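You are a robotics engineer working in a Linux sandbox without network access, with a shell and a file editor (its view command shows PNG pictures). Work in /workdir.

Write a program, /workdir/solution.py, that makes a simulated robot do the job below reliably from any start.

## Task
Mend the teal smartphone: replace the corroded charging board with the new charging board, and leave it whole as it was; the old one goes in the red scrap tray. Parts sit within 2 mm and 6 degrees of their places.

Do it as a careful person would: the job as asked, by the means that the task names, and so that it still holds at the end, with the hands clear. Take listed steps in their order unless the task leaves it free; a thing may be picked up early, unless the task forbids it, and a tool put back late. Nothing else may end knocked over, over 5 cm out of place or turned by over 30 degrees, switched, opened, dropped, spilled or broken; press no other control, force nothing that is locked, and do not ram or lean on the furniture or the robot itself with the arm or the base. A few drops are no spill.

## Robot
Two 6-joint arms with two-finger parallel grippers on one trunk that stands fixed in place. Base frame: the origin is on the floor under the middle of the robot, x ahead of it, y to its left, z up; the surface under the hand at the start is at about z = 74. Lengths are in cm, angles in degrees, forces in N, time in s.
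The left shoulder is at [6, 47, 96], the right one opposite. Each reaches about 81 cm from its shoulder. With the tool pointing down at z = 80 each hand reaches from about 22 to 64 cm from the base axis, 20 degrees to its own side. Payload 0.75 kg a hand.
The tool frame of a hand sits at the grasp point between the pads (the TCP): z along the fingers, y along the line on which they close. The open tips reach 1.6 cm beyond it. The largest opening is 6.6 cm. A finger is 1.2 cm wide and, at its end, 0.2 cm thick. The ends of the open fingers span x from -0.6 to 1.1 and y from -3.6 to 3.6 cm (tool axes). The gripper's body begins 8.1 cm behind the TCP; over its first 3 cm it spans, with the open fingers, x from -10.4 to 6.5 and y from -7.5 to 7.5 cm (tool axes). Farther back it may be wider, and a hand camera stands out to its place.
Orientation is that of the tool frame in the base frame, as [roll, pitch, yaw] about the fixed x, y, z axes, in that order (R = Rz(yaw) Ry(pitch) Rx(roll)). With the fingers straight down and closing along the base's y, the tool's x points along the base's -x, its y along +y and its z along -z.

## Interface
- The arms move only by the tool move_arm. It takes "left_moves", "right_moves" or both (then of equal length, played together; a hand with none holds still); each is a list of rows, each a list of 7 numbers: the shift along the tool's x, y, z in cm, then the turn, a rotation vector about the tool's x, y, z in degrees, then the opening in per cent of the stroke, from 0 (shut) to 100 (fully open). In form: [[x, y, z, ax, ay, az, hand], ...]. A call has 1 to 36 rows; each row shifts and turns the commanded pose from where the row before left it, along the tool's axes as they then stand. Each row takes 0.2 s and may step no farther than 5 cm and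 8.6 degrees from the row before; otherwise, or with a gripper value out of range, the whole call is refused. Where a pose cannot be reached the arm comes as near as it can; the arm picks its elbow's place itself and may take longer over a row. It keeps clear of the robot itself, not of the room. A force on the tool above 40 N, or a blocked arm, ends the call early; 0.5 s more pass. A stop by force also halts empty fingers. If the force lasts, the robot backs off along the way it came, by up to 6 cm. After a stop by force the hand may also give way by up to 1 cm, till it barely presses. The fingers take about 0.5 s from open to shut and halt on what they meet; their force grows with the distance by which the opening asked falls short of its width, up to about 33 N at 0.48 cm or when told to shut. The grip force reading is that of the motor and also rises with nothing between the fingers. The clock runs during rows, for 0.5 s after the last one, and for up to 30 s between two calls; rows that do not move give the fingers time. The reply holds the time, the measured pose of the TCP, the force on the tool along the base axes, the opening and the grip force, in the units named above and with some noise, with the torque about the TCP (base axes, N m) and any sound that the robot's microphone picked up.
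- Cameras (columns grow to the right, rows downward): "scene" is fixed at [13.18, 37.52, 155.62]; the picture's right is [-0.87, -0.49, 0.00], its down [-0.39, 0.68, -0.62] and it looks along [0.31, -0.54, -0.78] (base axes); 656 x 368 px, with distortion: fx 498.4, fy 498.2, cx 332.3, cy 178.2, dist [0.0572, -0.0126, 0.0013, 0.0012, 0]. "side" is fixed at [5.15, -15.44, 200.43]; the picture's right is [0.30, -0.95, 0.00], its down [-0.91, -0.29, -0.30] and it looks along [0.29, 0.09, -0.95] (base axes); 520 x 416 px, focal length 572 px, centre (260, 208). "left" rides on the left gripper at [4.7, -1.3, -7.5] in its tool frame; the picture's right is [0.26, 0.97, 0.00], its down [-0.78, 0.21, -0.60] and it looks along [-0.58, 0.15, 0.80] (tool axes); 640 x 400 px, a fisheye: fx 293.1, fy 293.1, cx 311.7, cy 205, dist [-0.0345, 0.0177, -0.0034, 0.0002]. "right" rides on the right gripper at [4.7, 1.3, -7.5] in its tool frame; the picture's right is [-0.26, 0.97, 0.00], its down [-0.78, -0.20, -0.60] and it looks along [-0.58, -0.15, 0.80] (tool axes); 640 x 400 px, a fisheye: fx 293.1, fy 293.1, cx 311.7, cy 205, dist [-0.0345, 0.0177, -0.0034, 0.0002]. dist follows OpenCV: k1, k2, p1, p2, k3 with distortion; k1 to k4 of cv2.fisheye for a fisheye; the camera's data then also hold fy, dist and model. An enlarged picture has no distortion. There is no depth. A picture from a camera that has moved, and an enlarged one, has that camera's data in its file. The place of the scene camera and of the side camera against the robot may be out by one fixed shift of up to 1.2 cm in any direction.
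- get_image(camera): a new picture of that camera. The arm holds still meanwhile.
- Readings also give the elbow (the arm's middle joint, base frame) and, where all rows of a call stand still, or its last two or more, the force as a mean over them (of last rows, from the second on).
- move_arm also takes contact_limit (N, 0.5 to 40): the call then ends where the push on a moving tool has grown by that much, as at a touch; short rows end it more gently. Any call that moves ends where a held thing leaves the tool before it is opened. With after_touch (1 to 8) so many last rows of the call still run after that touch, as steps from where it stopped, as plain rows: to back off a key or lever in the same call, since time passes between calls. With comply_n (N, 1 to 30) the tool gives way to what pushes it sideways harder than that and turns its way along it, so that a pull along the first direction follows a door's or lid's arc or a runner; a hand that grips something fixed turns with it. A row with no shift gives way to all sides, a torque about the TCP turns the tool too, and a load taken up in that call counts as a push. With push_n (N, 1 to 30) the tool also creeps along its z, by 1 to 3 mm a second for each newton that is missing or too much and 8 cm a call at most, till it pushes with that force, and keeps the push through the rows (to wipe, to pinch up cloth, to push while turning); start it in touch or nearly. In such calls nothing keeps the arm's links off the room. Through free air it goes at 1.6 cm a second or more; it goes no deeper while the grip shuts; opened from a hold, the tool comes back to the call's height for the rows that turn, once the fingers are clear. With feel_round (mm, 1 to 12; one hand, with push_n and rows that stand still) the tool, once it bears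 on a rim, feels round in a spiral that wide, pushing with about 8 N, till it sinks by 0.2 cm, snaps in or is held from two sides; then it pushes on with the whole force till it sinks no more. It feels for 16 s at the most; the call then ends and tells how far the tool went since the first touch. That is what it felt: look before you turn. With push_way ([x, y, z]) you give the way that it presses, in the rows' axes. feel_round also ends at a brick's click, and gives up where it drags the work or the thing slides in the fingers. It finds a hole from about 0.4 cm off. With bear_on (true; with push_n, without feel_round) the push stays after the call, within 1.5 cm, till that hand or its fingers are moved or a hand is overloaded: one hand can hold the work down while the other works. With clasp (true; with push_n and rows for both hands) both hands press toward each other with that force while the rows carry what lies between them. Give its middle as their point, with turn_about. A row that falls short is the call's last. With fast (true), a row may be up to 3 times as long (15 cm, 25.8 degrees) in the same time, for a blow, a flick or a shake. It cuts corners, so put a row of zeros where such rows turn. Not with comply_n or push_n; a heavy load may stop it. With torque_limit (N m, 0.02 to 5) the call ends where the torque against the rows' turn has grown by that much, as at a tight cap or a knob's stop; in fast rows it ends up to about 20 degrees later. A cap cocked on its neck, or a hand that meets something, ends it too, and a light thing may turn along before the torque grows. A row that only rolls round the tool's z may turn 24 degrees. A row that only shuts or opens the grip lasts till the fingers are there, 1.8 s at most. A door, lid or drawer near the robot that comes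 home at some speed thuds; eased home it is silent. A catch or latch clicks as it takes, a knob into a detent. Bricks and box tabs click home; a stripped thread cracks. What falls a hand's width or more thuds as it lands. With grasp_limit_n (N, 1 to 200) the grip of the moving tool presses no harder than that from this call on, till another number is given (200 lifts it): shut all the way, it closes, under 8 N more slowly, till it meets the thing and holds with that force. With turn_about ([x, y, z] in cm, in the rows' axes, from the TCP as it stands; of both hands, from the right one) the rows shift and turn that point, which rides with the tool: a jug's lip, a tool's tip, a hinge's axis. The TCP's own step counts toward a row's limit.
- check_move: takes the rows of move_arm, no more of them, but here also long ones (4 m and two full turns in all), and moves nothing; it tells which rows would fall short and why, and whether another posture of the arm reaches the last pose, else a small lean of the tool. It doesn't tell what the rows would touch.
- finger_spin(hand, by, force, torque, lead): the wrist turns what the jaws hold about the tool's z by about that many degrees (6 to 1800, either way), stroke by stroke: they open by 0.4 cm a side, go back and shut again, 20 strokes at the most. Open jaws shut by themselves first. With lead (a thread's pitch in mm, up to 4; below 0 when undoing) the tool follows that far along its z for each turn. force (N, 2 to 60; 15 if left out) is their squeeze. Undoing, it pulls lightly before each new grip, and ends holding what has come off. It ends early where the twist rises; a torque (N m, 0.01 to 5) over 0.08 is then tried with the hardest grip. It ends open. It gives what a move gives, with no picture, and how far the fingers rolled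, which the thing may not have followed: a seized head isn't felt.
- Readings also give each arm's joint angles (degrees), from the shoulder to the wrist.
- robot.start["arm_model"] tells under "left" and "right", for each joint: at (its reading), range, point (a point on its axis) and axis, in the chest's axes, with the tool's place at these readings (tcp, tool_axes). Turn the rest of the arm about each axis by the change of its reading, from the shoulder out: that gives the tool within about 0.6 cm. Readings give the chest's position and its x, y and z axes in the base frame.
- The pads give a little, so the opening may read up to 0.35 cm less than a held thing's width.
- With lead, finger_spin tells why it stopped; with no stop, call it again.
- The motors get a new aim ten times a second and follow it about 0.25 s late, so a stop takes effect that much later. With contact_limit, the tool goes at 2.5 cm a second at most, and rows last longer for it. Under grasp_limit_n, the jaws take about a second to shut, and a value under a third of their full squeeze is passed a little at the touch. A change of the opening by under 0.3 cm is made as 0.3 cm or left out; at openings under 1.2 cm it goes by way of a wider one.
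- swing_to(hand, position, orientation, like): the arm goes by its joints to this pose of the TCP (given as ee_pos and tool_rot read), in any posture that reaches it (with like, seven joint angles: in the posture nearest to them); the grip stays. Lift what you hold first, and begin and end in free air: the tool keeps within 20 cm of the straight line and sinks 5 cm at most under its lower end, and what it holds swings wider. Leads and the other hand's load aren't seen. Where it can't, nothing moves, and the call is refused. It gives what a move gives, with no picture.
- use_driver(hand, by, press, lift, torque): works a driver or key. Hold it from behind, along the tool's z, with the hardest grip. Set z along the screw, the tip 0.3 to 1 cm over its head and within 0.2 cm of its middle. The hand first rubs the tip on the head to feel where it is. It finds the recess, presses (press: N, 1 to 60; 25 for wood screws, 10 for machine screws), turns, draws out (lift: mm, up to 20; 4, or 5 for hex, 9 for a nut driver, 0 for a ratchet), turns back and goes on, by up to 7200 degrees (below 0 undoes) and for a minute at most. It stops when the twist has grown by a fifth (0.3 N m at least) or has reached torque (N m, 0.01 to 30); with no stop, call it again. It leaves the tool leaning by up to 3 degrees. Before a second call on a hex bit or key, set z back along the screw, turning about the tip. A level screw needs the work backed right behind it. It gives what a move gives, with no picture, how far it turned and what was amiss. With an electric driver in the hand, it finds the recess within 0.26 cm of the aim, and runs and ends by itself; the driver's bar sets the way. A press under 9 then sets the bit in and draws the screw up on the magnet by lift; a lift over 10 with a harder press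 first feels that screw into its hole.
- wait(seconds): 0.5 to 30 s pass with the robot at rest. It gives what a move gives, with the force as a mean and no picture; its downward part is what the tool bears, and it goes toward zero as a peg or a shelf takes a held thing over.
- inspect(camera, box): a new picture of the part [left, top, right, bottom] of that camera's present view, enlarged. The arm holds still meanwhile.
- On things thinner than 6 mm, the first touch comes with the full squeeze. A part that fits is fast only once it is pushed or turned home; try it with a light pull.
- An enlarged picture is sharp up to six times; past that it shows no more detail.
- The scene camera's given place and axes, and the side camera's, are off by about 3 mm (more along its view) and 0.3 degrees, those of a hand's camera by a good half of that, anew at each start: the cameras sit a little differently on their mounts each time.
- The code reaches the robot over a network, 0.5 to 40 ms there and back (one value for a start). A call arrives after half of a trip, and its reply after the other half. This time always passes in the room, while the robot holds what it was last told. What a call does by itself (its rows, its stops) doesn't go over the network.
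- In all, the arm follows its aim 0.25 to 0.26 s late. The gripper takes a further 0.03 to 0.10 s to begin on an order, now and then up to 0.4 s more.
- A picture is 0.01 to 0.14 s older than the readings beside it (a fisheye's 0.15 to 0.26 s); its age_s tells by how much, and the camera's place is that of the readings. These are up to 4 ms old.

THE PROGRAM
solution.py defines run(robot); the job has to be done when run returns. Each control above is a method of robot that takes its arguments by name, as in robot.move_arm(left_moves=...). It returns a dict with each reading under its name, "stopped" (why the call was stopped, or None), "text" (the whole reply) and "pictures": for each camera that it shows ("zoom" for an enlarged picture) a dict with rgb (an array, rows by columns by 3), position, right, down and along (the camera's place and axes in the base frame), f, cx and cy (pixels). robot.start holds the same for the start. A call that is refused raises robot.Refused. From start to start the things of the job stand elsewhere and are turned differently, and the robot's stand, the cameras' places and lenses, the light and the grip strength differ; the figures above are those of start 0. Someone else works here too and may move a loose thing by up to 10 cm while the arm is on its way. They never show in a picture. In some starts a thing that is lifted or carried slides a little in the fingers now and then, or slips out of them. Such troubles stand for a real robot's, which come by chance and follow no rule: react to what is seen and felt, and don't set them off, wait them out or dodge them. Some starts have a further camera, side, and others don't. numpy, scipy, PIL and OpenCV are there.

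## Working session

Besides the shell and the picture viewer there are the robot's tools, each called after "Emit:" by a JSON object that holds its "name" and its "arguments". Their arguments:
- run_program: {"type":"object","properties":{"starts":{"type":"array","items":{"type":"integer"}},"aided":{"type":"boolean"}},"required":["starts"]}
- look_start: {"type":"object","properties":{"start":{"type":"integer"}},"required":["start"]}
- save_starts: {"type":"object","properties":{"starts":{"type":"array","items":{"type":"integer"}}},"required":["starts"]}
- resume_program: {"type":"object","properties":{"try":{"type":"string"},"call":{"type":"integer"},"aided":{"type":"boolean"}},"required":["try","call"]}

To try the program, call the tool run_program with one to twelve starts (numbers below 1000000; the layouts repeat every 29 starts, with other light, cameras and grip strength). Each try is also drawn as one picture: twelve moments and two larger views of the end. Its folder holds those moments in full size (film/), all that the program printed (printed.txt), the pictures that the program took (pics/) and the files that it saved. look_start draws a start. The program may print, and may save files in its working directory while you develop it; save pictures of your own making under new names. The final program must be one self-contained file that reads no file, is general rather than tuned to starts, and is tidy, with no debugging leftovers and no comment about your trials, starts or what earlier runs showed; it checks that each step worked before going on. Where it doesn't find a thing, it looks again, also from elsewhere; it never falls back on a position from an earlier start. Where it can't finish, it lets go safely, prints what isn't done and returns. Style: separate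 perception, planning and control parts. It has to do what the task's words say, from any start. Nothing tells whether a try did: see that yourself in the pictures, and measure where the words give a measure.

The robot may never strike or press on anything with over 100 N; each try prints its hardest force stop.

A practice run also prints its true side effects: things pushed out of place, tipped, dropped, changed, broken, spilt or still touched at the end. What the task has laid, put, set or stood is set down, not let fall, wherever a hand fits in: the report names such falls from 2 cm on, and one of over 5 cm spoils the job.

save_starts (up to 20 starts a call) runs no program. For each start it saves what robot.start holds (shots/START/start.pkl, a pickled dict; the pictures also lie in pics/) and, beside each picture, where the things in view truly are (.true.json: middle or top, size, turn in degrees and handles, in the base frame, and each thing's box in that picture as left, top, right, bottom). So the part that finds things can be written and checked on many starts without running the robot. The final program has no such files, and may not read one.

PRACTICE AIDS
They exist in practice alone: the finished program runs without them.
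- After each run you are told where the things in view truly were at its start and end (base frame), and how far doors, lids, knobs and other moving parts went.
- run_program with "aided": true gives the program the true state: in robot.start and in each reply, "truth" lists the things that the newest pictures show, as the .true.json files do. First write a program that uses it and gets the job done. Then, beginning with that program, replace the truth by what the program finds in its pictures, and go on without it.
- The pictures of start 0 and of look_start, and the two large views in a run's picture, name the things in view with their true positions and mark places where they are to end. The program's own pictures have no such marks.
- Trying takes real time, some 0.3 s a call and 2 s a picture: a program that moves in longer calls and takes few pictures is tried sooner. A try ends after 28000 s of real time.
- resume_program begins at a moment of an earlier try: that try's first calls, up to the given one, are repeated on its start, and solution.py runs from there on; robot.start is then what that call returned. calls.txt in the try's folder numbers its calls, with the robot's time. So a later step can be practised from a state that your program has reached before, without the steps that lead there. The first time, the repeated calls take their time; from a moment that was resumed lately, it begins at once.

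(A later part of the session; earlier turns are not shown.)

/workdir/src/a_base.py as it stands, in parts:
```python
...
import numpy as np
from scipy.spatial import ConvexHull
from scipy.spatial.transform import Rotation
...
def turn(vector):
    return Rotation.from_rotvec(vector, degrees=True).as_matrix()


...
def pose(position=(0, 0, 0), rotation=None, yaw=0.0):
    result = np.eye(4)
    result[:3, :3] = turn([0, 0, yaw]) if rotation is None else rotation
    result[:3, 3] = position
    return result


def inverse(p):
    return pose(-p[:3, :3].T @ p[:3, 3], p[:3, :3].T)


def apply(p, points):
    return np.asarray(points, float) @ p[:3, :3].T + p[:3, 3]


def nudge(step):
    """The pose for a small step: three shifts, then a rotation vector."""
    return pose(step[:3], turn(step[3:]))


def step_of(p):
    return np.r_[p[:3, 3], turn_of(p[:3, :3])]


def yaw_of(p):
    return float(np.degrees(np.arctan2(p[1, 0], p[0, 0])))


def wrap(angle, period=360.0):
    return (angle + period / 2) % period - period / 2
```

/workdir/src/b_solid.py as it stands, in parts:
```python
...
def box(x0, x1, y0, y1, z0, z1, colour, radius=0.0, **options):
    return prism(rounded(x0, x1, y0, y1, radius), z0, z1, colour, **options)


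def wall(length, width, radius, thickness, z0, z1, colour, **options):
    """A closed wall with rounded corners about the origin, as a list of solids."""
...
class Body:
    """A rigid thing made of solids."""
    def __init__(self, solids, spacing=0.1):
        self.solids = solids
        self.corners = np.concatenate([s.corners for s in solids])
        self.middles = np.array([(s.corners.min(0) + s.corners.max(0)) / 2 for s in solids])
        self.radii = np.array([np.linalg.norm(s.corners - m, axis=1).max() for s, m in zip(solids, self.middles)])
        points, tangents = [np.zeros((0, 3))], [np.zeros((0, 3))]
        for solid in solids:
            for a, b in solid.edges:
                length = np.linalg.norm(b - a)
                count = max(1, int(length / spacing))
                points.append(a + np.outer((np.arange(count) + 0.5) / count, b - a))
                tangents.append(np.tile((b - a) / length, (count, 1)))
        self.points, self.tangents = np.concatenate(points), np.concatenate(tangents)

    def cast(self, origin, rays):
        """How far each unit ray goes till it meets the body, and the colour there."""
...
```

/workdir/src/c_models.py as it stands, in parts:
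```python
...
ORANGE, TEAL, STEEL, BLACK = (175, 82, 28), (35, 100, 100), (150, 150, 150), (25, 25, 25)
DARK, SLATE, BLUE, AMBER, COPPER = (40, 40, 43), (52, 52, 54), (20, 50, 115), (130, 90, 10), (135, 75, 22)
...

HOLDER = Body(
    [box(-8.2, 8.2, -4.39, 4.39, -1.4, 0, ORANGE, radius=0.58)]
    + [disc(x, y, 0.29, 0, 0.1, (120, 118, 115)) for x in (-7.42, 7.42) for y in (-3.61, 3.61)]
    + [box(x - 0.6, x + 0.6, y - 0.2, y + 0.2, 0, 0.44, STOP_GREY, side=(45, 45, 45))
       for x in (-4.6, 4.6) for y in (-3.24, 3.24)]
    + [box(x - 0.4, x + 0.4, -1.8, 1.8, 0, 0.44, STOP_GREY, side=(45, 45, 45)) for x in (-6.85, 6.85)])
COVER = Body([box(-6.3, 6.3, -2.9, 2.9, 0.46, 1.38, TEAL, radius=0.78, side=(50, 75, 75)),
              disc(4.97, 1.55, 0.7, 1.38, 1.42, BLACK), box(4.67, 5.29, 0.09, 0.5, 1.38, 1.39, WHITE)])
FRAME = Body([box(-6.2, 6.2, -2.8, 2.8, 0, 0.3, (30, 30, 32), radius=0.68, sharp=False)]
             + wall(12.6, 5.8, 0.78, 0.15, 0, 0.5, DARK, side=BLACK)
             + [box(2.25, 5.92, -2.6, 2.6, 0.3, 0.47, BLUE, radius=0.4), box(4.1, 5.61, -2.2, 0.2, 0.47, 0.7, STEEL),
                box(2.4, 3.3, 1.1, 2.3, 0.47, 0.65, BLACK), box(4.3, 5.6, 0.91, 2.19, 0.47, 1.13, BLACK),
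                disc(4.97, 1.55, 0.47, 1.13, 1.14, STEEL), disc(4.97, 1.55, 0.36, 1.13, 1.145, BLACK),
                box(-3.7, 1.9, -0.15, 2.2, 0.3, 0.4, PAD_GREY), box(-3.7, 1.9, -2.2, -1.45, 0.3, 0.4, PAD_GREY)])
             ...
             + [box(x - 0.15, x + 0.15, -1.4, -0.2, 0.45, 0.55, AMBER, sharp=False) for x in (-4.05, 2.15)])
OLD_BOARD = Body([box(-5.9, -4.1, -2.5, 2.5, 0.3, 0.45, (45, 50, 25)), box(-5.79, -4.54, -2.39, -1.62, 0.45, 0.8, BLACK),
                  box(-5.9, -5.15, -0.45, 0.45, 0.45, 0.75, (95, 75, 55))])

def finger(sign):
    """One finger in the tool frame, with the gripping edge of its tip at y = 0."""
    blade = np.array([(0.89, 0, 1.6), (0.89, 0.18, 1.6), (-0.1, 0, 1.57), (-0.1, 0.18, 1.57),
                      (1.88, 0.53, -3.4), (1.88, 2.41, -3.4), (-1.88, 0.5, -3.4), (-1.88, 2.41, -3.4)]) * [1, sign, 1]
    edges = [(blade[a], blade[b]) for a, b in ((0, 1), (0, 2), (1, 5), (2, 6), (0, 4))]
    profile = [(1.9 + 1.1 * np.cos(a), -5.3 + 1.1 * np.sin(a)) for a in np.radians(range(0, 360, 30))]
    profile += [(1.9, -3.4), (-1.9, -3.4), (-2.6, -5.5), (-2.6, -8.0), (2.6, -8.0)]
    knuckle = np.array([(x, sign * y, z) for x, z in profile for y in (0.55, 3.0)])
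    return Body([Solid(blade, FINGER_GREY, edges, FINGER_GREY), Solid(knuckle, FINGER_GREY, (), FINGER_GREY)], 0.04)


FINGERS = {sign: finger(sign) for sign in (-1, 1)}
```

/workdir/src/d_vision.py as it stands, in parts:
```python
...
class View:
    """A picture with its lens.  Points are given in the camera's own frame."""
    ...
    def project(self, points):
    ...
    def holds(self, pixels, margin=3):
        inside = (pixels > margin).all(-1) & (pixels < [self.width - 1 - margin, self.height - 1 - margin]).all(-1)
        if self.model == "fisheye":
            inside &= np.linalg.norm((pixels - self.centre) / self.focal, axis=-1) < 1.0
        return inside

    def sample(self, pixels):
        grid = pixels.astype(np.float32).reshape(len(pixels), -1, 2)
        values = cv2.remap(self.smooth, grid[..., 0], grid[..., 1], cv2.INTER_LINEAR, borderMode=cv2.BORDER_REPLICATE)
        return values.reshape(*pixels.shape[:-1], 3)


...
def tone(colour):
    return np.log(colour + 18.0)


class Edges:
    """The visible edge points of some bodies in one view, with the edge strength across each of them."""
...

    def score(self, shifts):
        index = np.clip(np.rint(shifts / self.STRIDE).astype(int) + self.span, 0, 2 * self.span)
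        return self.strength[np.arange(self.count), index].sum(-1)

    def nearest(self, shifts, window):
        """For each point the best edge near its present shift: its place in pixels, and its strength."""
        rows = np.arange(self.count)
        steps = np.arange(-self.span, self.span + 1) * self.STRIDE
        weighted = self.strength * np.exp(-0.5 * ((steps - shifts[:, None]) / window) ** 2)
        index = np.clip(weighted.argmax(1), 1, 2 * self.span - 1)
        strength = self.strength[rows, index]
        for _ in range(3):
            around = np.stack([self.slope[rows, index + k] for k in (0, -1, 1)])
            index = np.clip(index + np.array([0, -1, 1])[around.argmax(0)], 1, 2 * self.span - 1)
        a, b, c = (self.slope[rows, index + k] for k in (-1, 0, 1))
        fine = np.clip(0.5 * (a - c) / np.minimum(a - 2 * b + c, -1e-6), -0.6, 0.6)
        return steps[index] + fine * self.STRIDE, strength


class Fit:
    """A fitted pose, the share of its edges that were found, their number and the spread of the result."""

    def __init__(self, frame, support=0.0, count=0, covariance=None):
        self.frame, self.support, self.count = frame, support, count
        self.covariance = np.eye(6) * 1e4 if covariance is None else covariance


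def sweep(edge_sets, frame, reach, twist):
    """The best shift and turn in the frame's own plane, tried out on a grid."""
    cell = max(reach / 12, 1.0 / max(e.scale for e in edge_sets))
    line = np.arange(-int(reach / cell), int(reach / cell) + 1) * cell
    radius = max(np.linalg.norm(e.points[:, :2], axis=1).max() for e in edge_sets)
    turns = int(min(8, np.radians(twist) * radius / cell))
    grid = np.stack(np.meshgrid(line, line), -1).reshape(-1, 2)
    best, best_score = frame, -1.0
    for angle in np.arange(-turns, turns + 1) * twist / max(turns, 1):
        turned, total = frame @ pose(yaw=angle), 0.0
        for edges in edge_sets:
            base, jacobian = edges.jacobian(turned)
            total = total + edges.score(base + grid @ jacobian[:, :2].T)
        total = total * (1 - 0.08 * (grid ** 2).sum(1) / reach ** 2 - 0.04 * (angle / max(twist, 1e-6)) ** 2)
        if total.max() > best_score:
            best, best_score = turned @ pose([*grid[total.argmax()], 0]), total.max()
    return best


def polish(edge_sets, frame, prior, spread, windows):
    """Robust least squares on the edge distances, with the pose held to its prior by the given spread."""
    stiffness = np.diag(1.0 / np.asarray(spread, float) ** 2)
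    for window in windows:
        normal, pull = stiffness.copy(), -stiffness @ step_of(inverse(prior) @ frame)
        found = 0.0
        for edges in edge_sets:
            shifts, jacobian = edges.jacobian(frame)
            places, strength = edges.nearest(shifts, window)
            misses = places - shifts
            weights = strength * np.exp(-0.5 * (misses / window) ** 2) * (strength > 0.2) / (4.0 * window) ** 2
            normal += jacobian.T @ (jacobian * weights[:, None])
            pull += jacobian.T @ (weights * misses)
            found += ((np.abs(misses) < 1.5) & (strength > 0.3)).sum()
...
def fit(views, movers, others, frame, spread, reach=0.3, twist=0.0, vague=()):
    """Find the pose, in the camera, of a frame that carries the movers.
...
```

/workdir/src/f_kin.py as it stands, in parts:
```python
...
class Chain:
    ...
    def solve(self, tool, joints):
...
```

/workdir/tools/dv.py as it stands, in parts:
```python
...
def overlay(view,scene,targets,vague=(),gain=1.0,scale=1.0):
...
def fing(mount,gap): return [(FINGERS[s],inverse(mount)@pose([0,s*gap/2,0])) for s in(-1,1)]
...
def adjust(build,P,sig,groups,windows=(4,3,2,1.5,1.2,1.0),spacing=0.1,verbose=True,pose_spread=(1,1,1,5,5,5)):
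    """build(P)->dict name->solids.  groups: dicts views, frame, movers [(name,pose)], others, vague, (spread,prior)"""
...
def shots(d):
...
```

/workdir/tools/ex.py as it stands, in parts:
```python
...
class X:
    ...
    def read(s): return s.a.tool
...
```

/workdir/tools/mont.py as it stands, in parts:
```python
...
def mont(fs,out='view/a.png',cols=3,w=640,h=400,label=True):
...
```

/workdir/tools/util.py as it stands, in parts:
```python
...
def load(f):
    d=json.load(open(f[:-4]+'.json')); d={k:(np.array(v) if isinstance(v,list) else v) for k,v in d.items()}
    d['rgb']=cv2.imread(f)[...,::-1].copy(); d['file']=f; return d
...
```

View /workdir/view/a.png

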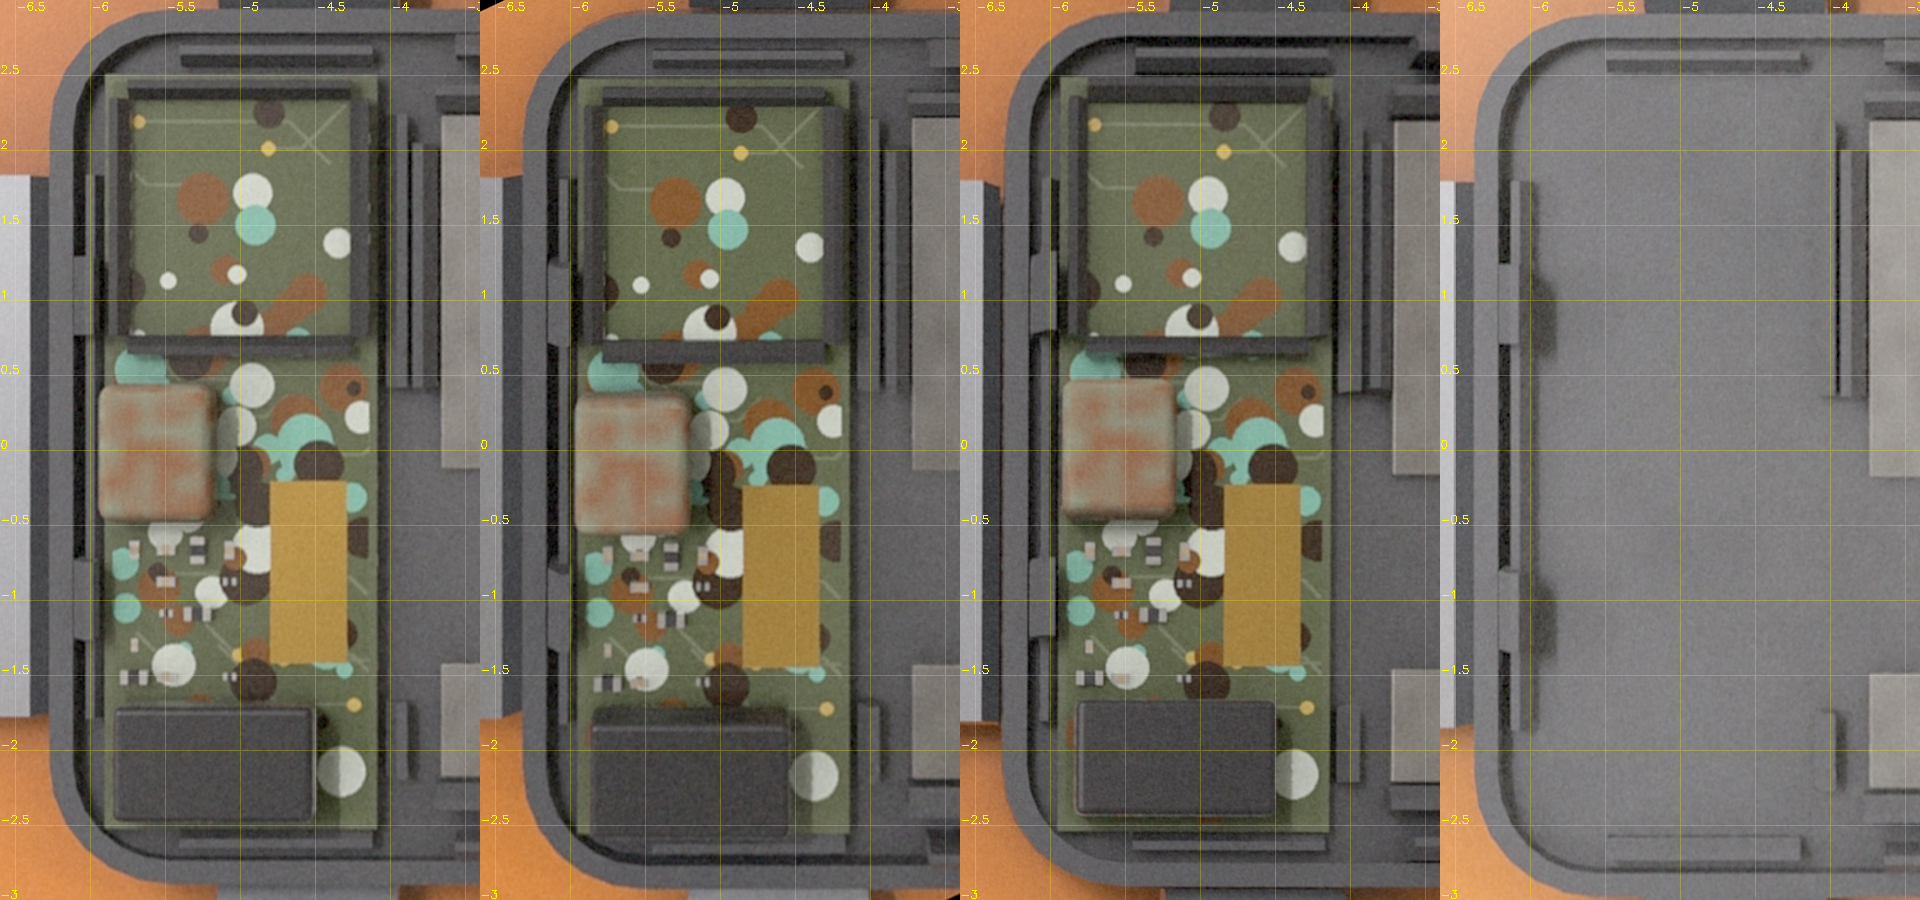

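```bash
cd /workdir && cat > /tmp/ba2.py <<'E'
exec(open('tools/dv.py').read())
S=shots('runs/018_start8')
GOLD=(150,105,25);PAD_BLUE=(110,135,155)
def B(P,n,c,z0=None,**k): return box(P[n+'x0'],P[n+'x1'],P[n+'y0'],P[n+'y1'],z0,P[n+'z'],c,**k)
P={}
def add(n,*v):
    for a,b in zip(('x0','x1','y0','y1','z'),v): P[n+a]=b
add('b',-5.9,-4.1,-2.5,2.5,0.45);add('blk',-5.79,-4.54,-2.39,-1.62,0.8);add('usb',-5.9,-5.15,-0.45,0.45,0.75);add('g',-4.8,-4.3,-1.4,-0.2,0.46)
add('s',-5.73,-4.27,0.77,2.33,0.65);P['t']=0.1
add('pad',-7,-3,-3.7,3.7,-0.6);add('ped',-6,-4,-1.75,1.75,0.29)
def board(P,c,u):
    t=P['t'];x0,x1,y0,y1,z=[P['s'+k] for k in('x0','x1','y0','y1','z')]
    return [B(P,'b',c,0.3),B(P,'blk',BLACK,0.45),B(P,'usb',u,0.45,radius=0.1),B(P,'g',GOLD,0.44),
       box(x0-t,x0,y0,y1,0.45,z,BLACK),box(x1,x1+t,y0,y1,0.45,z,BLACK),box(x0,x1,y0-t,y0,0.45,z,BLACK),box(x0,x1,y1,y1+t,0.45,z,BLACK)]
def build(P):
    return dict(h=HOLDER.solids+FRAME.solids,o=board(P,(50,58,30),(110,85,65)),n=board(P,BLUE,STEEL),p=[B(P,'pad',PAD_BLUE,-0.8,radius=0.4),B(P,'ped',PAD_BLUE,-0.6)])
groups=[]
for k in range(8,20,3):
    vs=[View(load(s['file'])) for s in S[k:k+3]];fr=S[k]['frame']
    groups.append(dict(views=vs,frame=fr,movers=[('h',np.eye(4)),('o',np.eye(4))],vague=fing(S[k]['mount'],S[k]['gap'])))
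Bd={k:Body(v) for k,v in build(P).items()}
for k in range(39,47,2):
    vs=[View(load(s['file'])) for s in S[k:k+2]];fr=S[k]['frame']@pose([-0.8,12.5,-0.6]);f0=fr;vg=fing(S[k]['mount'],S[k]['gap'])
    for rr in(1.0,0.3):
        r=fit(vs,[(Bd['n'],np.eye(4))],[(Bd['p'],fr)],fr,[.5,.5,.5,2,2,5],reach=rr,twist=4*(rr>0.5),vague=vg);fr=r.frame
    print(r.support,r.count,step_of(inverse(f0@pose([-5,0,0]))@fr@pose([-5,0,0])))
    groups.append(dict(views=vs,frame=fr,movers=[('n',np.eye(4)),('p',np.eye(4))],vague=vg))
P=adjust(build,P,{'*':0.15,**{k:0.5 for k in P if k[:2] in('pa','pe')},'t':0.03},groups,windows=(12,10,8,6,5,4,3,3,2,2,1.5,1.2,1.0))
Bd={k:Body(v) for k,v in build(P).items()}
ims=[]
for g,i in((0,1),(2,1),(4,1),(5,1),(6,1),(7,1)):
    G=groups[g];ims.append(overlay(G['views'][i],[(Bd[m],G['frame']) for m,_ in G['movers']],[0,1],gain=1.2))
mont(ims,cols=3,w=600,h=600)
v=groups[4]['views'][1]
for n,p in dict(pad=[-6.5,0,-0.6],blue=[-5,1.5,0.45],gold=[-4.55,-0.8,0.45],usb=[-5.5,0,0.75],blk=[-5.2,-2,0.8],table=[-7.7,0,-0.8]).items(): print(n,v.sample(v.project(apply(groups[4]['frame'],[p]))))
E
python3 /tmp/ba2.py
```

```text
0.8110047846889952 836 [ 0.245  0.436  0.072  2.016 -1.616  1.294]
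0.7118380062305296 642 [ 0.202  0.391 -0.16   1.669  0.169  1.369]
0.7737142857142857 875 [ 0.446  0.317  0.091  0.972 -1.833  0.214]
0.6618589743589743 624 [ 0.152 -0.291 -0.529 -0.436 -0.73   0.629]
support 0.755 17461 rms 0.608
bx0 -5.944(3); bx1 -4.136(3); by0 -2.539(4); by1 2.476(5); bz 0.452(10); blkx0 -5.833(6); blkx1 -4.559(9); blky0 -2.422(6); blky1 -1.690(6); blkz 0.780(19); usbx0 -5.939(5); usbx1 -5.217(7); usby0 -0.465(7); usby1 0.415(6); usbz 0.738(15); gx0 -4.849(5); gx1 -4.336(6); gy0 -1.442(7); gy1 -0.225(7); gz 0.465(12); sx0 -5.763(4); sx1 -4.312(5); sy0 0.744(4); sy1 2.296(4); sz 0.523(10); t 0.143(3); padx0 -7.218(11); padx1 -3.000(500); pady0 -3.833(359); pady1 3.746(461); padz -0.600(500); pedx0 -6.000(500); pedx1 -4.000(500); pedy0 -1.750(500); pedy1 1.750(500); pedz 0.290(500)
pad [[137.161 155.162 171.864]]
blue [[ 20.097  66.801 137.091]]
gold [[134.431  94.056  32.762]]
usb [[109.733 103.939 103.502]]
blk [[34.231 32.313 32.519]]
table [[164.856 159.996 155.32 ]]
```

View /workdir/view/a.png

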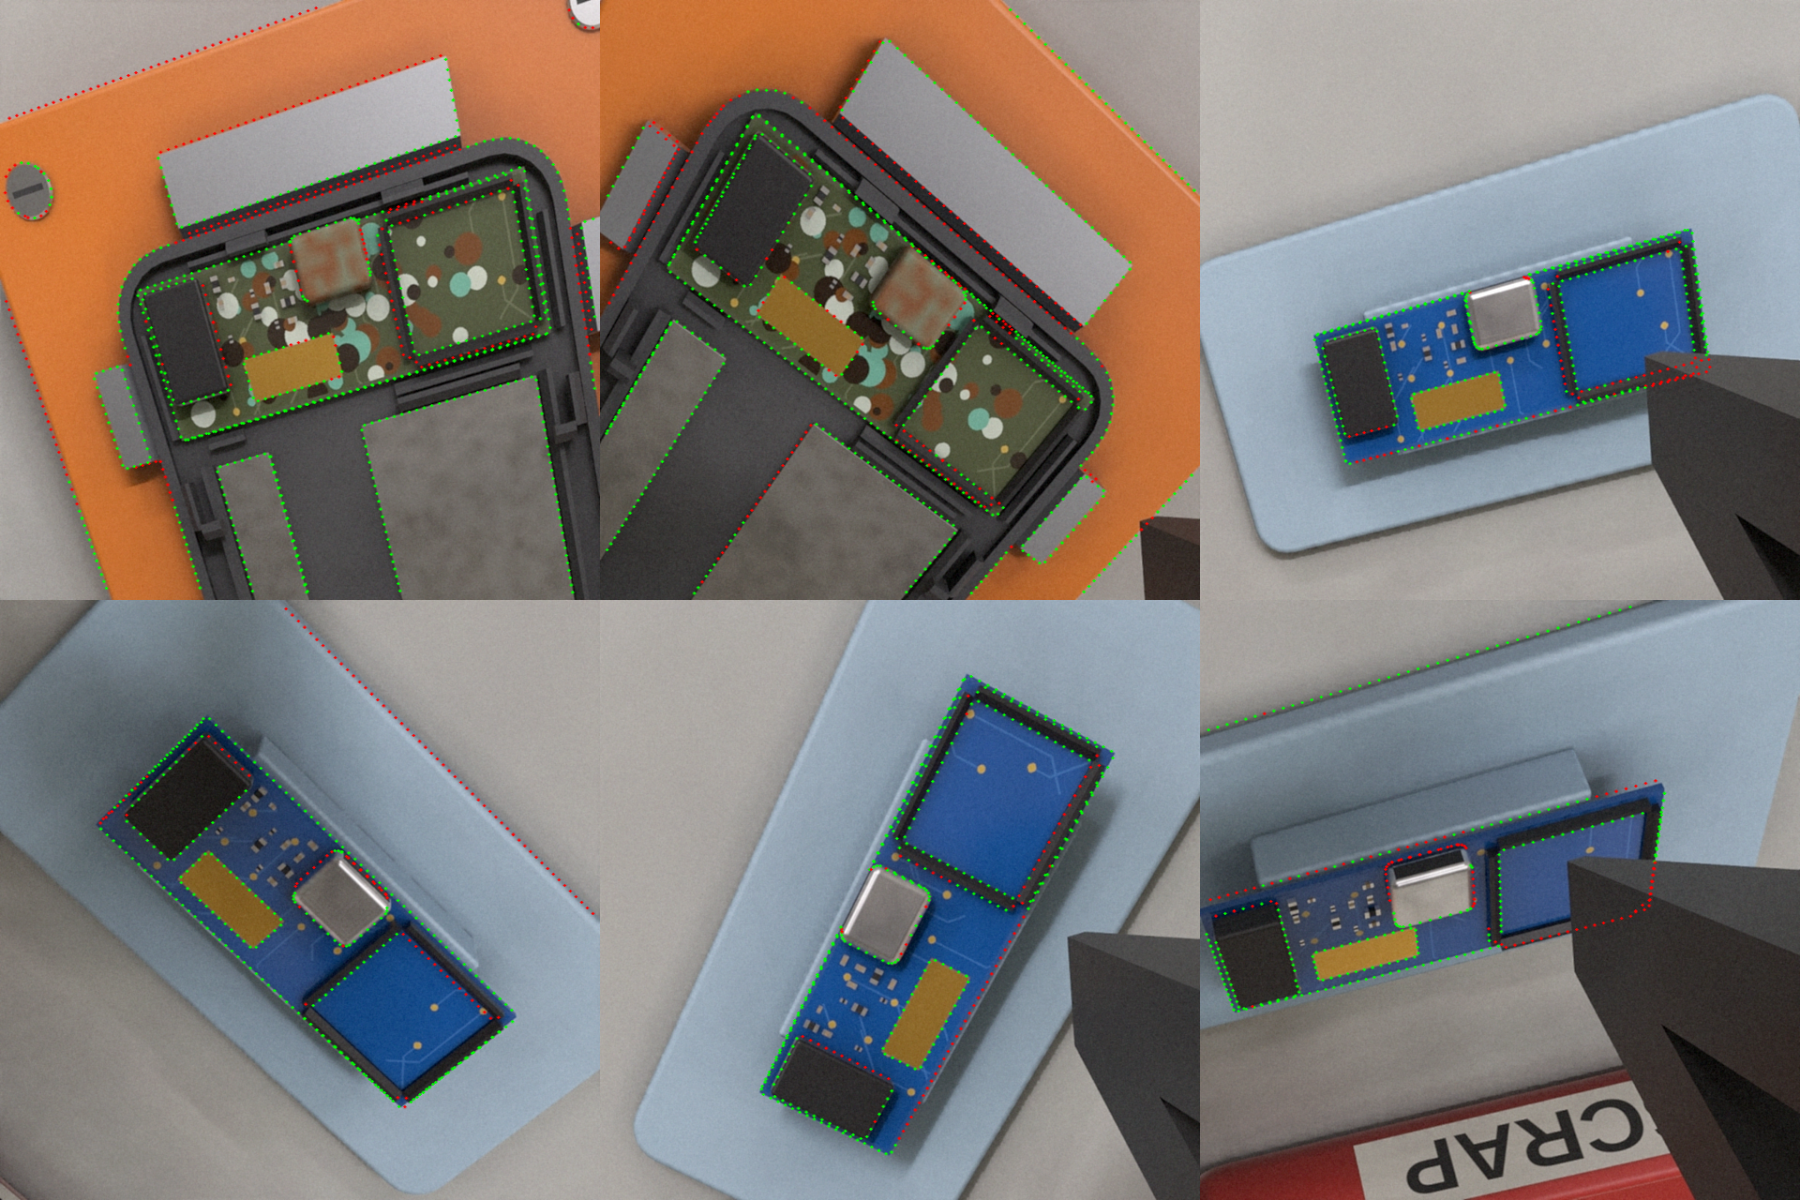

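```bash
cd /workdir && cat > /tmp/v4.py <<'E'
exec(open('tools/dv.py').read())
S=shots('runs/017_start8')
print(len(S))
mont([s['file'] for s in S[14:50]],cols=9,w=213,h=213)
E
python3 /tmp/v4.py
```

```text
65
```

View /workdir/view/a.png

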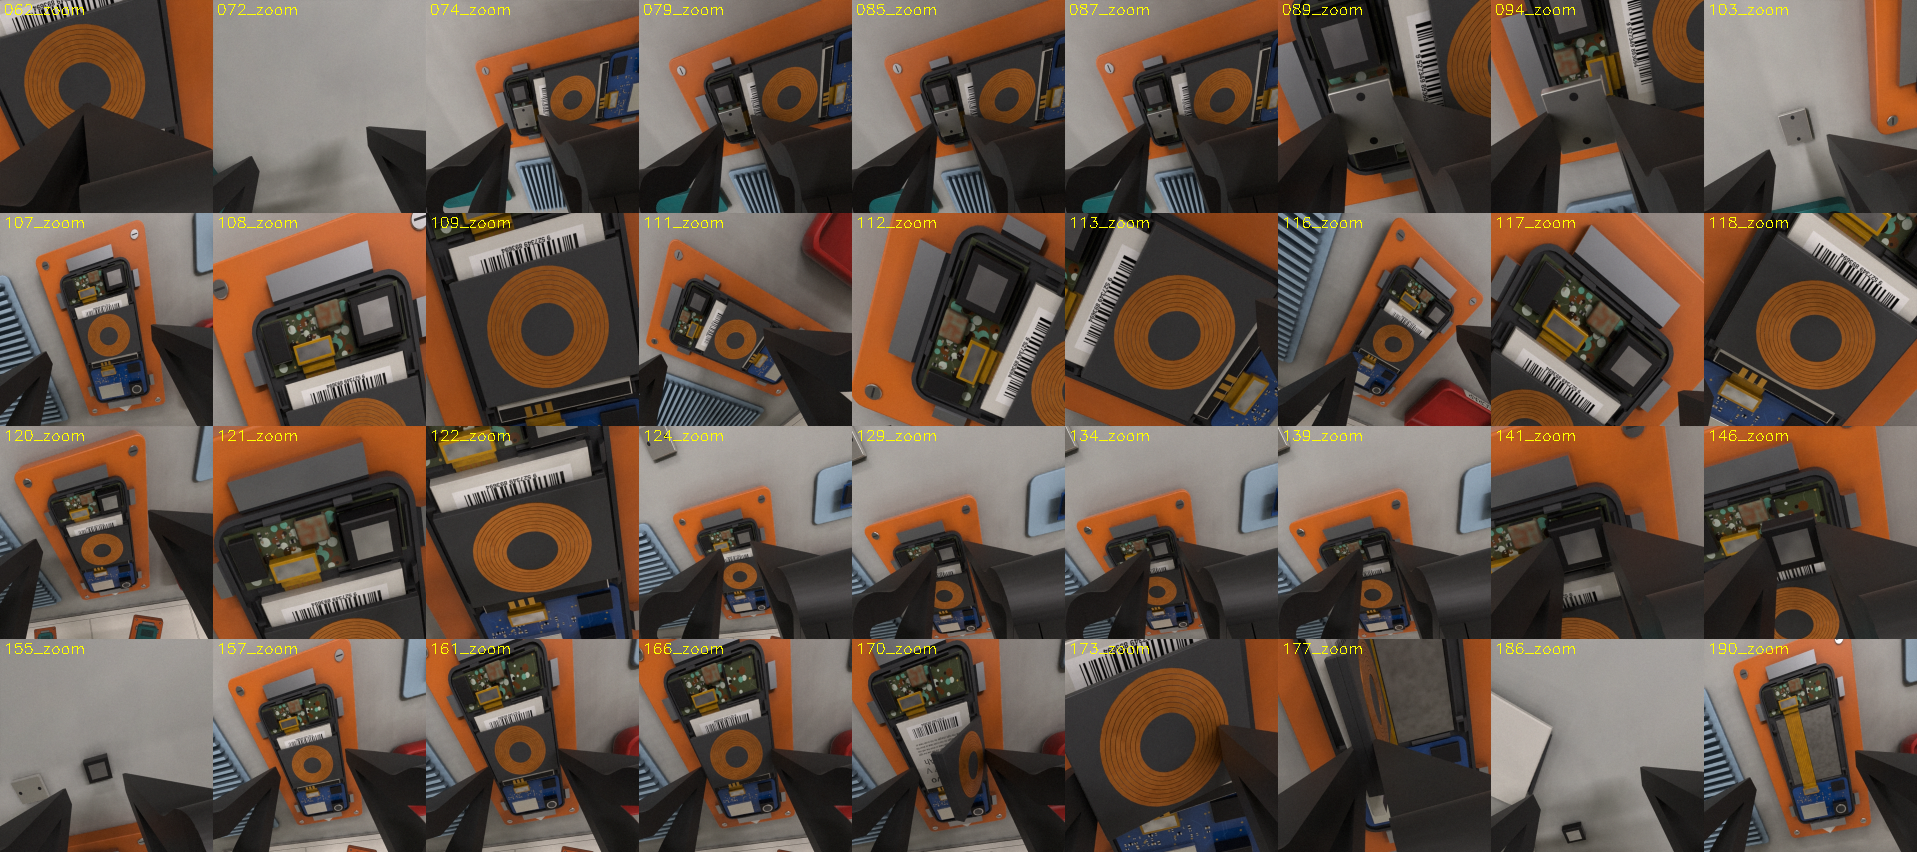

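```bash
cd /workdir && cp -r src /tmp/src_old && python3 - <<'E'
import re
s=open('src/a_base.py').read()
s=s.replace("from scipy.spatial import ConvexHull","from scipy.ndimage import maximum_filter1d\nfrom scipy.spatial import ConvexHull")
s=s.replace('''def wrap(angle''','''def tilt_of(p):
    return float(np.degrees(np.arccos(np.clip(p[2, 2], -1, 1))))


def wrap(angle''')
open('src/a_base.py','w').write(s)
s=open('src/b_solid.py').read()
s=s.replace('''        self.middles =''','''        self.low, self.high = self.corners.min(0), self.corners.max(0)
        self.middle = (self.low + self.high) / 2
        self.middles =''')
open('src/b_solid.py','w').write(s)
s=open('src/c_models.py').read()
a=s.index('OLD_BOARD =');b=s.index('def finger')
s=s[:a]+'''PAD = Body([box(-7.2, -2.8, -3.8, 3.8, -0.8, -0.6, PAD_BLUE, radius=0.4), box(-6.0, -4.0, -1.75, 1.75, -0.6, 0.3, PAD_BLUE)])
TRAY = Body([box(-6.0, 6.0, -4.25, 4.25, -1.4, -1.0, RED, radius=0.7, sharp=False)]
            + wall(12.5, 9.0, 0.9, 0.3, -1.4, 0.8, RED, side=RED))


def board(colour, shell):
    socket = [(-5.865, -5.725, 0.775, 2.325), (-4.275, -4.135, 0.775, 2.325),
              (-5.725, -4.275, 0.635, 0.775), (-5.725, -4.275, 2.325, 2.465)]
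    return Body([box(-5.9, -4.1, -2.5, 2.5, 0.3, 0.45, colour), box(-5.79, -4.52, -2.39, -1.66, 0.45, 0.78, BLACK),
                 box(-5.9, -5.18, -0.44, 0.44, 0.45, 0.74, shell, radius=0.1), box(-4.8, -4.3, -1.4, -0.2, 0.44, 0.46, GOLD)]
                + [box(*piece, 0.45, 0.55, BLACK) for piece in socket])


'''+s[b:]
s=s.replace("FINGERS = {","OLD_BOARD, NEW_BOARD = board((50, 58, 30), (110, 85, 65)), board(BLUE, STEEL)\nFINGERS = {")
s=s.replace("\nHOLDER = Body(","GOLD, PAD_BLUE, RED = (130, 90, 25), (116, 133, 150), (125, 22, 22)\n\nHOLDER = Body(")
open('src/c_models.py','w').write(s)

s=open('src/d_vision.py').read()
a=s.index('    def score(self');b=s.index('    def nearest(')
s=s[:a]+s[b:]
a=s.index('class Fit:')
s=s[:a]+'''class Fit:
    """The motion that brings some bodies to where a view shows them, and the share of their edges found there."""

    def __init__(self, motion, support=0.0, count=0):
        self.motion, self.support, self.count = motion, support, count


def sweep(edges, frame, reach, twist, depth):
    """The best shift and turn in the frame's own plane, and shift along the line of sight, out of a grid."""
    cell = max(reach / 10, 1.0 / edges.scale)
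    line = np.arange(-int(reach / cell), int(reach / cell) + 1) * cell
    grid = np.stack(np.meshgrid(line, line), -1).reshape(-1, 2)
    radius, distance = np.linalg.norm(edges.points[:, :2], axis=1).max(), np.linalg.norm(frame[:3, 3])
    turns = int(min(8, np.radians(twist) * radius / cell + 0.5))
    layers = int(min(2, depth / distance * radius / cell + 0.5))
    rows = np.arange(min(edges.count, 300))
    strength = maximum_filter1d(edges.strength[rows], max(1, int(cell * edges.scale / edges.STRIDE)), axis=1)
    moved = grid @ edges.jacobian(frame)[1][rows, :2].T
    best, best_score = frame, -1.0
    for layer in np.arange(-layers, layers + 1) / max(layers, 1):
        for share in np.arange(-turns, turns + 1) / max(turns, 1):
            lifted = pose(frame[:3, 3] * layer * depth / distance) @ frame
            shifts = edges.shifts(lifted @ pose(yaw=share * twist))[rows] + moved
            index = np.clip((shifts / edges.STRIDE + edges.span + 0.5).astype(int), 0, 2 * edges.span)
            score = strength[rows, index].sum(1)
            score *= 1 - 0.08 * (grid ** 2).sum(1) / reach ** 2 - 0.04 * share ** 2 - 0.03 * layer ** 2
            if score.max() > best_score:
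                best, best_score = lifted @ pose([*grid[score.argmax()], 0], yaw=share * twist), score.max()
    return best


def polish(edges, frame, prior, spread, windows):
    """Robust least squares on the edge distances, with the pose held to its prior by the given spread."""
    stiffness = np.diag(1.0 / np.asarray(spread, float) ** 2)
    for window in windows:
        shifts, jacobian = edges.jacobian(frame)
        places, strength = edges.nearest(shifts, window)
        misses = places - shifts
        weights = strength * np.exp(-0.5 * (misses / window) ** 2) * (strength > 0.2) / (4.0 * window) ** 2
        normal = stiffness + jacobian.T @ (jacobian * weights[:, None])
        pull = jacobian.T @ (weights * misses) - stiffness @ step_of(inverse(prior) @ frame)
        frame = frame @ nudge(np.linalg.solve(normal, pull))
    return frame, float(np.mean((np.abs(misses) < max(1.5, 0.025 * edges.scale)) & (strength > 0.3)))


def fit(view, movers, others, vague, pivot, spread, reach=0.3, twist=0.0):
    """Match some bodies to a view.  All bodies come as (body, pose), in the frame in which the view has its pose.

    The others and the vague ones hide what lies behind them, and no edge next to a vague one is used.
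    The spread (three shifts, three turns) says how far the movers may be off, along and about the pivot's axes.
    """
    camera = inverse(view.pose)
    prior = frame = camera @ pivot
    still = [(body, camera @ place) for body, place in [*others, *vague]]
    unsure = len(movers) + len(others) + np.arange(len(vague))
    depth, stages = min(spread[2], reach), []
    while reach > 0.22:
        stages.append((reach, twist, depth))
        reach, twist, depth = reach / 4, twist / 4, depth / 2
    for reach, twist, depth in [*stages, (0.12, 0, 0), (0.04, 0, 0)]:
        scene = [(body, frame @ inverse(pivot) @ place) for body, place in movers] + still
        edges = Edges(view, scene, range(len(movers)), frame, 1.6 * reach + 0.05 * twist, vague=unsure)
        if edges.count < 8:
            return Fit(np.eye(4))
        if reach > 0.22:
            frame = sweep(edges, frame, reach, twist, depth)
        widest = max(1.5, (0.15 if reach > 0.22 else 0.3) * reach * edges.scale)
        frame, support = polish(edges, frame, prior, spread, np.geomspace(widest, max(1.0, widest / 3), 5))
    return Fit(view.pose @ frame @ inverse(pivot), support, edges.count)


def from_above(view, height, middle, radius, cell):
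    """The tones of a square on a level plane, as a view shows them, and where it shows them."""
    line = np.arange(-int(radius / cell), int(radius / cell) + 1) * cell
    grid = np.stack([*np.meshgrid(middle[0] + line, middle[1] + line), np.full((len(line),) * 2, height)], -1)
    points = apply(inverse(view.pose), grid)
    pixels = view.project(points)
    seen = view.holds(pixels) & (points[..., 2] > 0.4 * np.linalg.norm(points, axis=-1))
    return tone(view.sample(pixels)), seen


def likely_places(view, body, lift, middle, radius, count=4, yaws=None):
    """Level poses, the likeliest first, at which a body raised by lift looks like a patch of the view."""
    size = body.high[:2] - body.low[:2]
    cell = max(0.1, np.sqrt(size.prod()) / 28)
    x, y = (np.arange(-n, n + 1) * cell for n in (size / 2 / cell + 3).astype(int))
    rays = np.stack([*np.meshgrid(x, y), np.full((len(y), len(x)), -500.0)], -1).reshape(-1, 3)
    rays /= np.linalg.norm(rays, axis=1, keepdims=True)
    colours = cast([(body, pose(-body.middle - [0, 0, 500]))], rays)[1].reshape(len(y), len(x), 3)
    pattern = cv2.GaussianBlur(tone(colours).astype(np.float32), (0, 0), 0.8)
    pattern -= pattern.mean((0, 1))
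    tones, seen = from_above(view, body.high[2] + lift, middle, 1.42 * radius + size.max() / 2, cell)
    if not seen.any():
        return []
    tones[~seen] = np.median(tones[seen], 0)
    tones = cv2.GaussianBlur(tones, (0, 0), 0.6)
    centre, found = (len(tones) - 1) / 2, []
    step = 10 if size.max() < 6 else 6
    for yaw in np.arange(0, 360, step) if yaws is None else yaws:
        turned = cv2.warpAffine(tones, cv2.getRotationMatrix2D((centre, centre), float(yaw), 1), tones.shape[:2],
                                borderMode=cv2.BORDER_REPLICATE)
        spread = (cv2.blur(turned ** 2, (len(x), len(y))) - cv2.blur(turned, (len(x), len(y))) ** 2).sum(2)
        match = sum(cv2.filter2D(turned[..., k], -1, pattern[..., k]) for k in range(3)) / (len(x) * len(y))
        score = 2 * match / (spread + pattern.var((0, 1)).sum())
        for row, column in np.argwhere((score == cv2.dilate(score, np.ones((9, 9)))) & (score > 0.2)):
            offset = turn([0, 0, yaw])[:2, :2] @ (np.array([column, row]) - centre) * cell
            if np.abs(offset).max() < radius:
                found.append((score[row, column], middle[:2] + offset, yaw))
    places = []
    for _, spot, yaw in sorted(found, key=lambda entry: -entry[0]):
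        if len(places) < count and all(np.linalg.norm(spot - other) > 0.4 * size.min() or abs(wrap(yaw - turned)) > 50
                                       for other, turned in places):
            places.append((spot, yaw))
    return [pose([*spot, lift], yaw=yaw) @ pose([*-body.middle[:2], 0]) for spot, yaw in places]


'''
open('src/d_vision.py','w').write(s)
E
cat > /tmp/t1.py <<'E'
exec(open('tools/dv.py').read())
import time
WHOLE=Body(HOLDER.solids+FRAME.solids[:21]+COVER.solids)
for s in range(29):
    st=pickle.load(open(f'shots/{s}/start.pkl','rb'))
    T={}
    for c in st['pictures']:
        j=json.load(open(f'shots/{s}/pics/000_{c}.true.json'));j=j if isinstance(j,list) else j.get('things',j)
        for t in j: T[t['name']]=t
    if s==0: print(T.keys())
    W=np.array(T['smartphone frame']['centre'][:2]) if 'smartphone frame' in T else np.array(T['teal back cover']['centre'][:2])
    out=[]
    for c,p in st['pictures'].items():
        v=View(p);t0=time.time()
        best=None
        for pl in likely_places(v,WHOLE,75.4,np.array([42,0.]),26,count=2):
            r=fit(v,[(WHOLE,pl)],[],[],pl,[1,1,.5,1,1,5] if c in('scene','side') else [1,1,1,3,3,5],reach=1.2,twist=5)
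            if best is None or r.support*r.count>best[0].support*best[0].count: best=(r,r.motion@pl)
        if best: r,q=best;out.append(f'{c} {r.support:.2f}/{r.count} {np.round(q[:3,3]-[*W,75.4],1)} {yaw_of(q):.1f}')
    print(s,' | '.join(out),round(time.time()-t0,1))
E
python3 /tmp/t1.py
```

```text
dict_keys(['new charging board', 'smartphone frame', 'teal back cover', 'scrap', 'display module', 'red scrap tray', 'earpiece capsule', 'white torch lamp', 'round loudspeaker', 'rubber keypad', 'grey chassis', 'front housing', 'smartphone leaflet'])
0 scene 0.51/900 [-0.4  0.   0.1] 179.7 | right 0.19/900 [ 4.9 -1.8 -0.3] 20.9 | left 0.18/900 [10.8  6.1  0.1] -19.9 | side 0.83/900 [0.3 0.3 0.1] -0.1 0.8
1 scene 0.81/900 [0.1 0.2 0.4] -0.6 | right 0.81/900 [-0.8 -0.7 -0.7] -0.7 | left 0.55/900 [-1.  -0.4 -0.1] -1.9 | side 0.89/900 [ 0.  -0.3  0.2] -0.0 0.8
2 scene 0.76/900 [-0.2  0.4  0.5] -0.5 | right 0.60/900 [ 1.6 -1.5  0.1] -179.3 | left 0.66/900 [ 3.7  1.1 -0.5] 7.2 | side 0.85/900 [0.2 0.2 0.3] 0.1 0.8
3 scene 0.72/900 [0.1 0.  0.4] -0.6 | right 0.59/900 [-0.7 -1.  -0.8] 178.9 | left 0.17/900 [-0.1  1.6  0.2] 160.6 | side 0.85/900 [ 0.1 -0.1  0.3] -0.2 0.7
4 scene 0.75/900 [-0.7  0.2  0.3] 0.3 | right 0.75/900 [-0.8 -1.3 -0.6] -1.6 | left 0.17/900 [ 9.  27.2 -0.3] 12.6 | side 0.87/900 [0.  0.3 0.2] 0.0 0.9
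5 scene 0.76/900 [0.2 0.7 0.3] -0.1 | right 0.69/900 [-2.1  1.4 -0.4] 0.2 | left 0.15/900 [ 5.4 27.1 -0.2] -178.6 | side 0.88/900 [0.2 0.1 0.2] -0.0 0.9
6 scene 0.72/900 [0.3 0.1 0.3] -179.7 | right 0.34/900 [-0.8  0.5  0. ] -176.7 | left 0.13/900 [5.  4.9 0.1] -54.7 | side 0.85/900 [-0.2 -0.1  0.1] -0.1 0.8
7 scene 0.72/900 [0.1 0.6 0.5] -0.6 | right 0.76/900 [-1.4  0.5 -0.4] 179.9 | left 0.40/900 [ 1.3  0.7 -0.2] 178.8 | side 0.85/900 [-0.2 -0.1  0.1] -0.4 0.8
8 scene 0.75/900 [0.2 0.2 0.3] 0.2 | right 0.75/900 [-1.2  1.2  0.8] 2.6 | left 0.11/900 [ 0.7  3.4 -0.2] 164.8 | side 0.87/900 [ 0.4 -0.2  0.4] -0.1 0.7
9 scene 0.88/900 [-0.3 -0.   0.4] -0.2 | right 0.48/900 [-0.3  0.1 -0. ] 179.7 | left 0.15/900 [ 0.6  3.5 -0.2] 160.4 | side 0.68/900 [0.  0.1 0.1] -0.3 0.9
10 scene 0.38/900 [0.4 2.5 0.2] -2.1 | right 0.61/900 [ 2.4 -0.8  1.1] -2.4 | left 0.11/900 [ 4.  28.7 -0.1] 16.9 | side 0.86/900 [ 0.2 -0.3  0.3] 179.7 0.8
11 scene 0.70/900 [-0.2  0.2  0.2] 0.1 | right 0.48/900 [-0.5  1.6  0.8] -178.3 | left 0.10/900 [-1.5  2.8  0.2] 50.6 | side 0.53/900 [ 0.2 -0.   0.2] -0.3 0.8
12 scene 0.77/900 [ 0.  -0.3  0.2] -0.2 | right 0.37/900 [-0.8  2.   0.2] 1.0 | left 0.12/900 [ 4.   5.4 -0.1] -27.4 | side 0.92/900 [-0.   0.   0.1] 0.0 0.8
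13 scene 0.86/900 [-0.1  0.4  0.3] 0.2 | right 0.54/900 [0.3 0.8 0.2] -179.6 | left 0.87/900 [-2.7 -0.2 -0.3] -5.6 | side 0.90/900 [0.3 0.1 0.2] 0.2 0.6
14 scene 0.68/900 [-0.   0.4  0.2] 0.3 | right 0.61/900 [-0.9  1.4  0. ] -176.6 | left 0.72/900 [ 2.6 -0.7  0.1] 2.6 | side 0.87/900 [ 0.5 -0.3  0.1] -0.2 0.9
15 scene 0.75/900 [0.6 1.3 0.4] 1.1 | right 0.76/900 [0.4 0.6 0.4] 6.0 | left 0.19/900 [-2.3  3.1 -0.2] -20.5 | side 0.87/900 [0.3 0.  0.1] -0.0 0.9
16 scene 0.77/900 [-0.4  0.   0.3] 179.8 | right 0.76/900 [-2.  -0.1 -1. ] -0.3 | left 0.16/900 [ 4.5 30.  -0.3] -176.2 | side 0.85/900 [-0.1  0.2  0.1] -0.2 0.8
17 scene 0.86/900 [ 0.2 -0.2  0.4] 0.3 | right 0.63/900 [0.9 0.3 0.5] 177.6 | left 0.89/900 [ 0.1  1.3 -0.9] -1.0 | side 0.89/900 [0.  0.1 0.1] -0.1 0.8
18 scene 0.76/900 [-0.2  0.2  0.6] -0.5 | right 0.73/900 [-0.   0.2  0.1] -177.0 | left 0.19/900 [20.4 12.7 -0.4] 160.7 | side 0.84/900 [ 0.2 -0.3  0.2] 179.8 0.6
19 scene 0.83/900 [0.2 0.5 0.3] 0.2 | right 0.39/900 [ 0.1 -0.5 -0.4] -171.5 | left 0.14/900 [ 6.  29.9  0. ] -163.0 | side 0.84/900 [ 0.6 -0.3  0.2] -0.1 0.9
20 scene 0.36/900 [0.4 1.5 0.2] -0.1 | right 0.73/900 [ 0.4 -0.2 -0. ] -177.4 | left 0.12/900 [-4.6  6.3 -0.2] 169.4 | side 0.89/900 [ 0.3 -0.1  0.2] 0.3 0.9
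21 scene 0.79/900 [-0.5 -0.1  0. ] 0.1 | right 0.80/900 [ 0.2  0.3 -0.1] 2.1 | left 0.06/900 [ 6.3  9.6 -0.2] -26.6 | side 0.87/900 [0.2 0.1 0.1] 0.2 0.8
22 scene 0.74/900 [-0.3  0.9  0.1] -0.2 | right 0.63/900 [-1.2  1.4  0.1] 177.0 | left 0.20/900 [10.5 32.  -0.1] 11.4 | side 0.86/900 [0.1 0.2 0.2] 0.1 0.8
23 scene 0.69/900 [0.2 0.5 0.5] 0.1 | right 0.66/900 [ 0.3 -1.9 -1. ] -179.8 | left 0.22/900 [-4.6 -4.   0.6] 92.0 | side 0.89/900 [-0.  -0.2  0. ] -0.1 0.7
24 scene 0.72/900 [0.3 0.2 0.2] -0.4 | right 0.69/900 [ 1.  -0.1  0.5] 178.2 | left 0.12/900 [7.2 2.3 0.5] -55.6 | side 0.86/900 [ 0.2 -0.1  0.4] -0.0 0.9
25 scene 0.67/900 [-0.3 -0.5  0.2] 0.0 | right 0.68/900 [-1.   0.8 -0.1] 0.9 | left 0.31/900 [-0.9  0.1  0.4] 174.7 | side 0.81/900 [ 0.4 -0.2  0.2] 179.9 0.8
26 scene 0.67/900 [0.  0.5 0.3] 179.2 | right 0.82/900 [ 0.3 -0.8 -0.2] 0.7 | left 0.13/900 [ 8.9 -0.9  0. ] 160.0 | side 0.79/900 [0.1 0.1 0.2] 0.2 0.8
27 scene 0.77/900 [0.6 0.1 0.5] -0.3 | right 0.74/900 [ 1.4 -0.3  0.2] -176.0 | left 0.16/900 [-2.1 -0.4  0.1] 173.6 | side 0.73/900 [ 0.2 -0.5 -0. ] -0.3 0.8
28 scene 0.33/900 [-1.4 -0.5  0.3] 175.8 | right 0.77/900 [ 0.5 -0.6 -0.3] 0.7 | left 0.72/900 [-0.7  0.2 -0.2] -0.4 | side 0.81/900 [0.3 0.3 0.1] 180.0 0.8
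```

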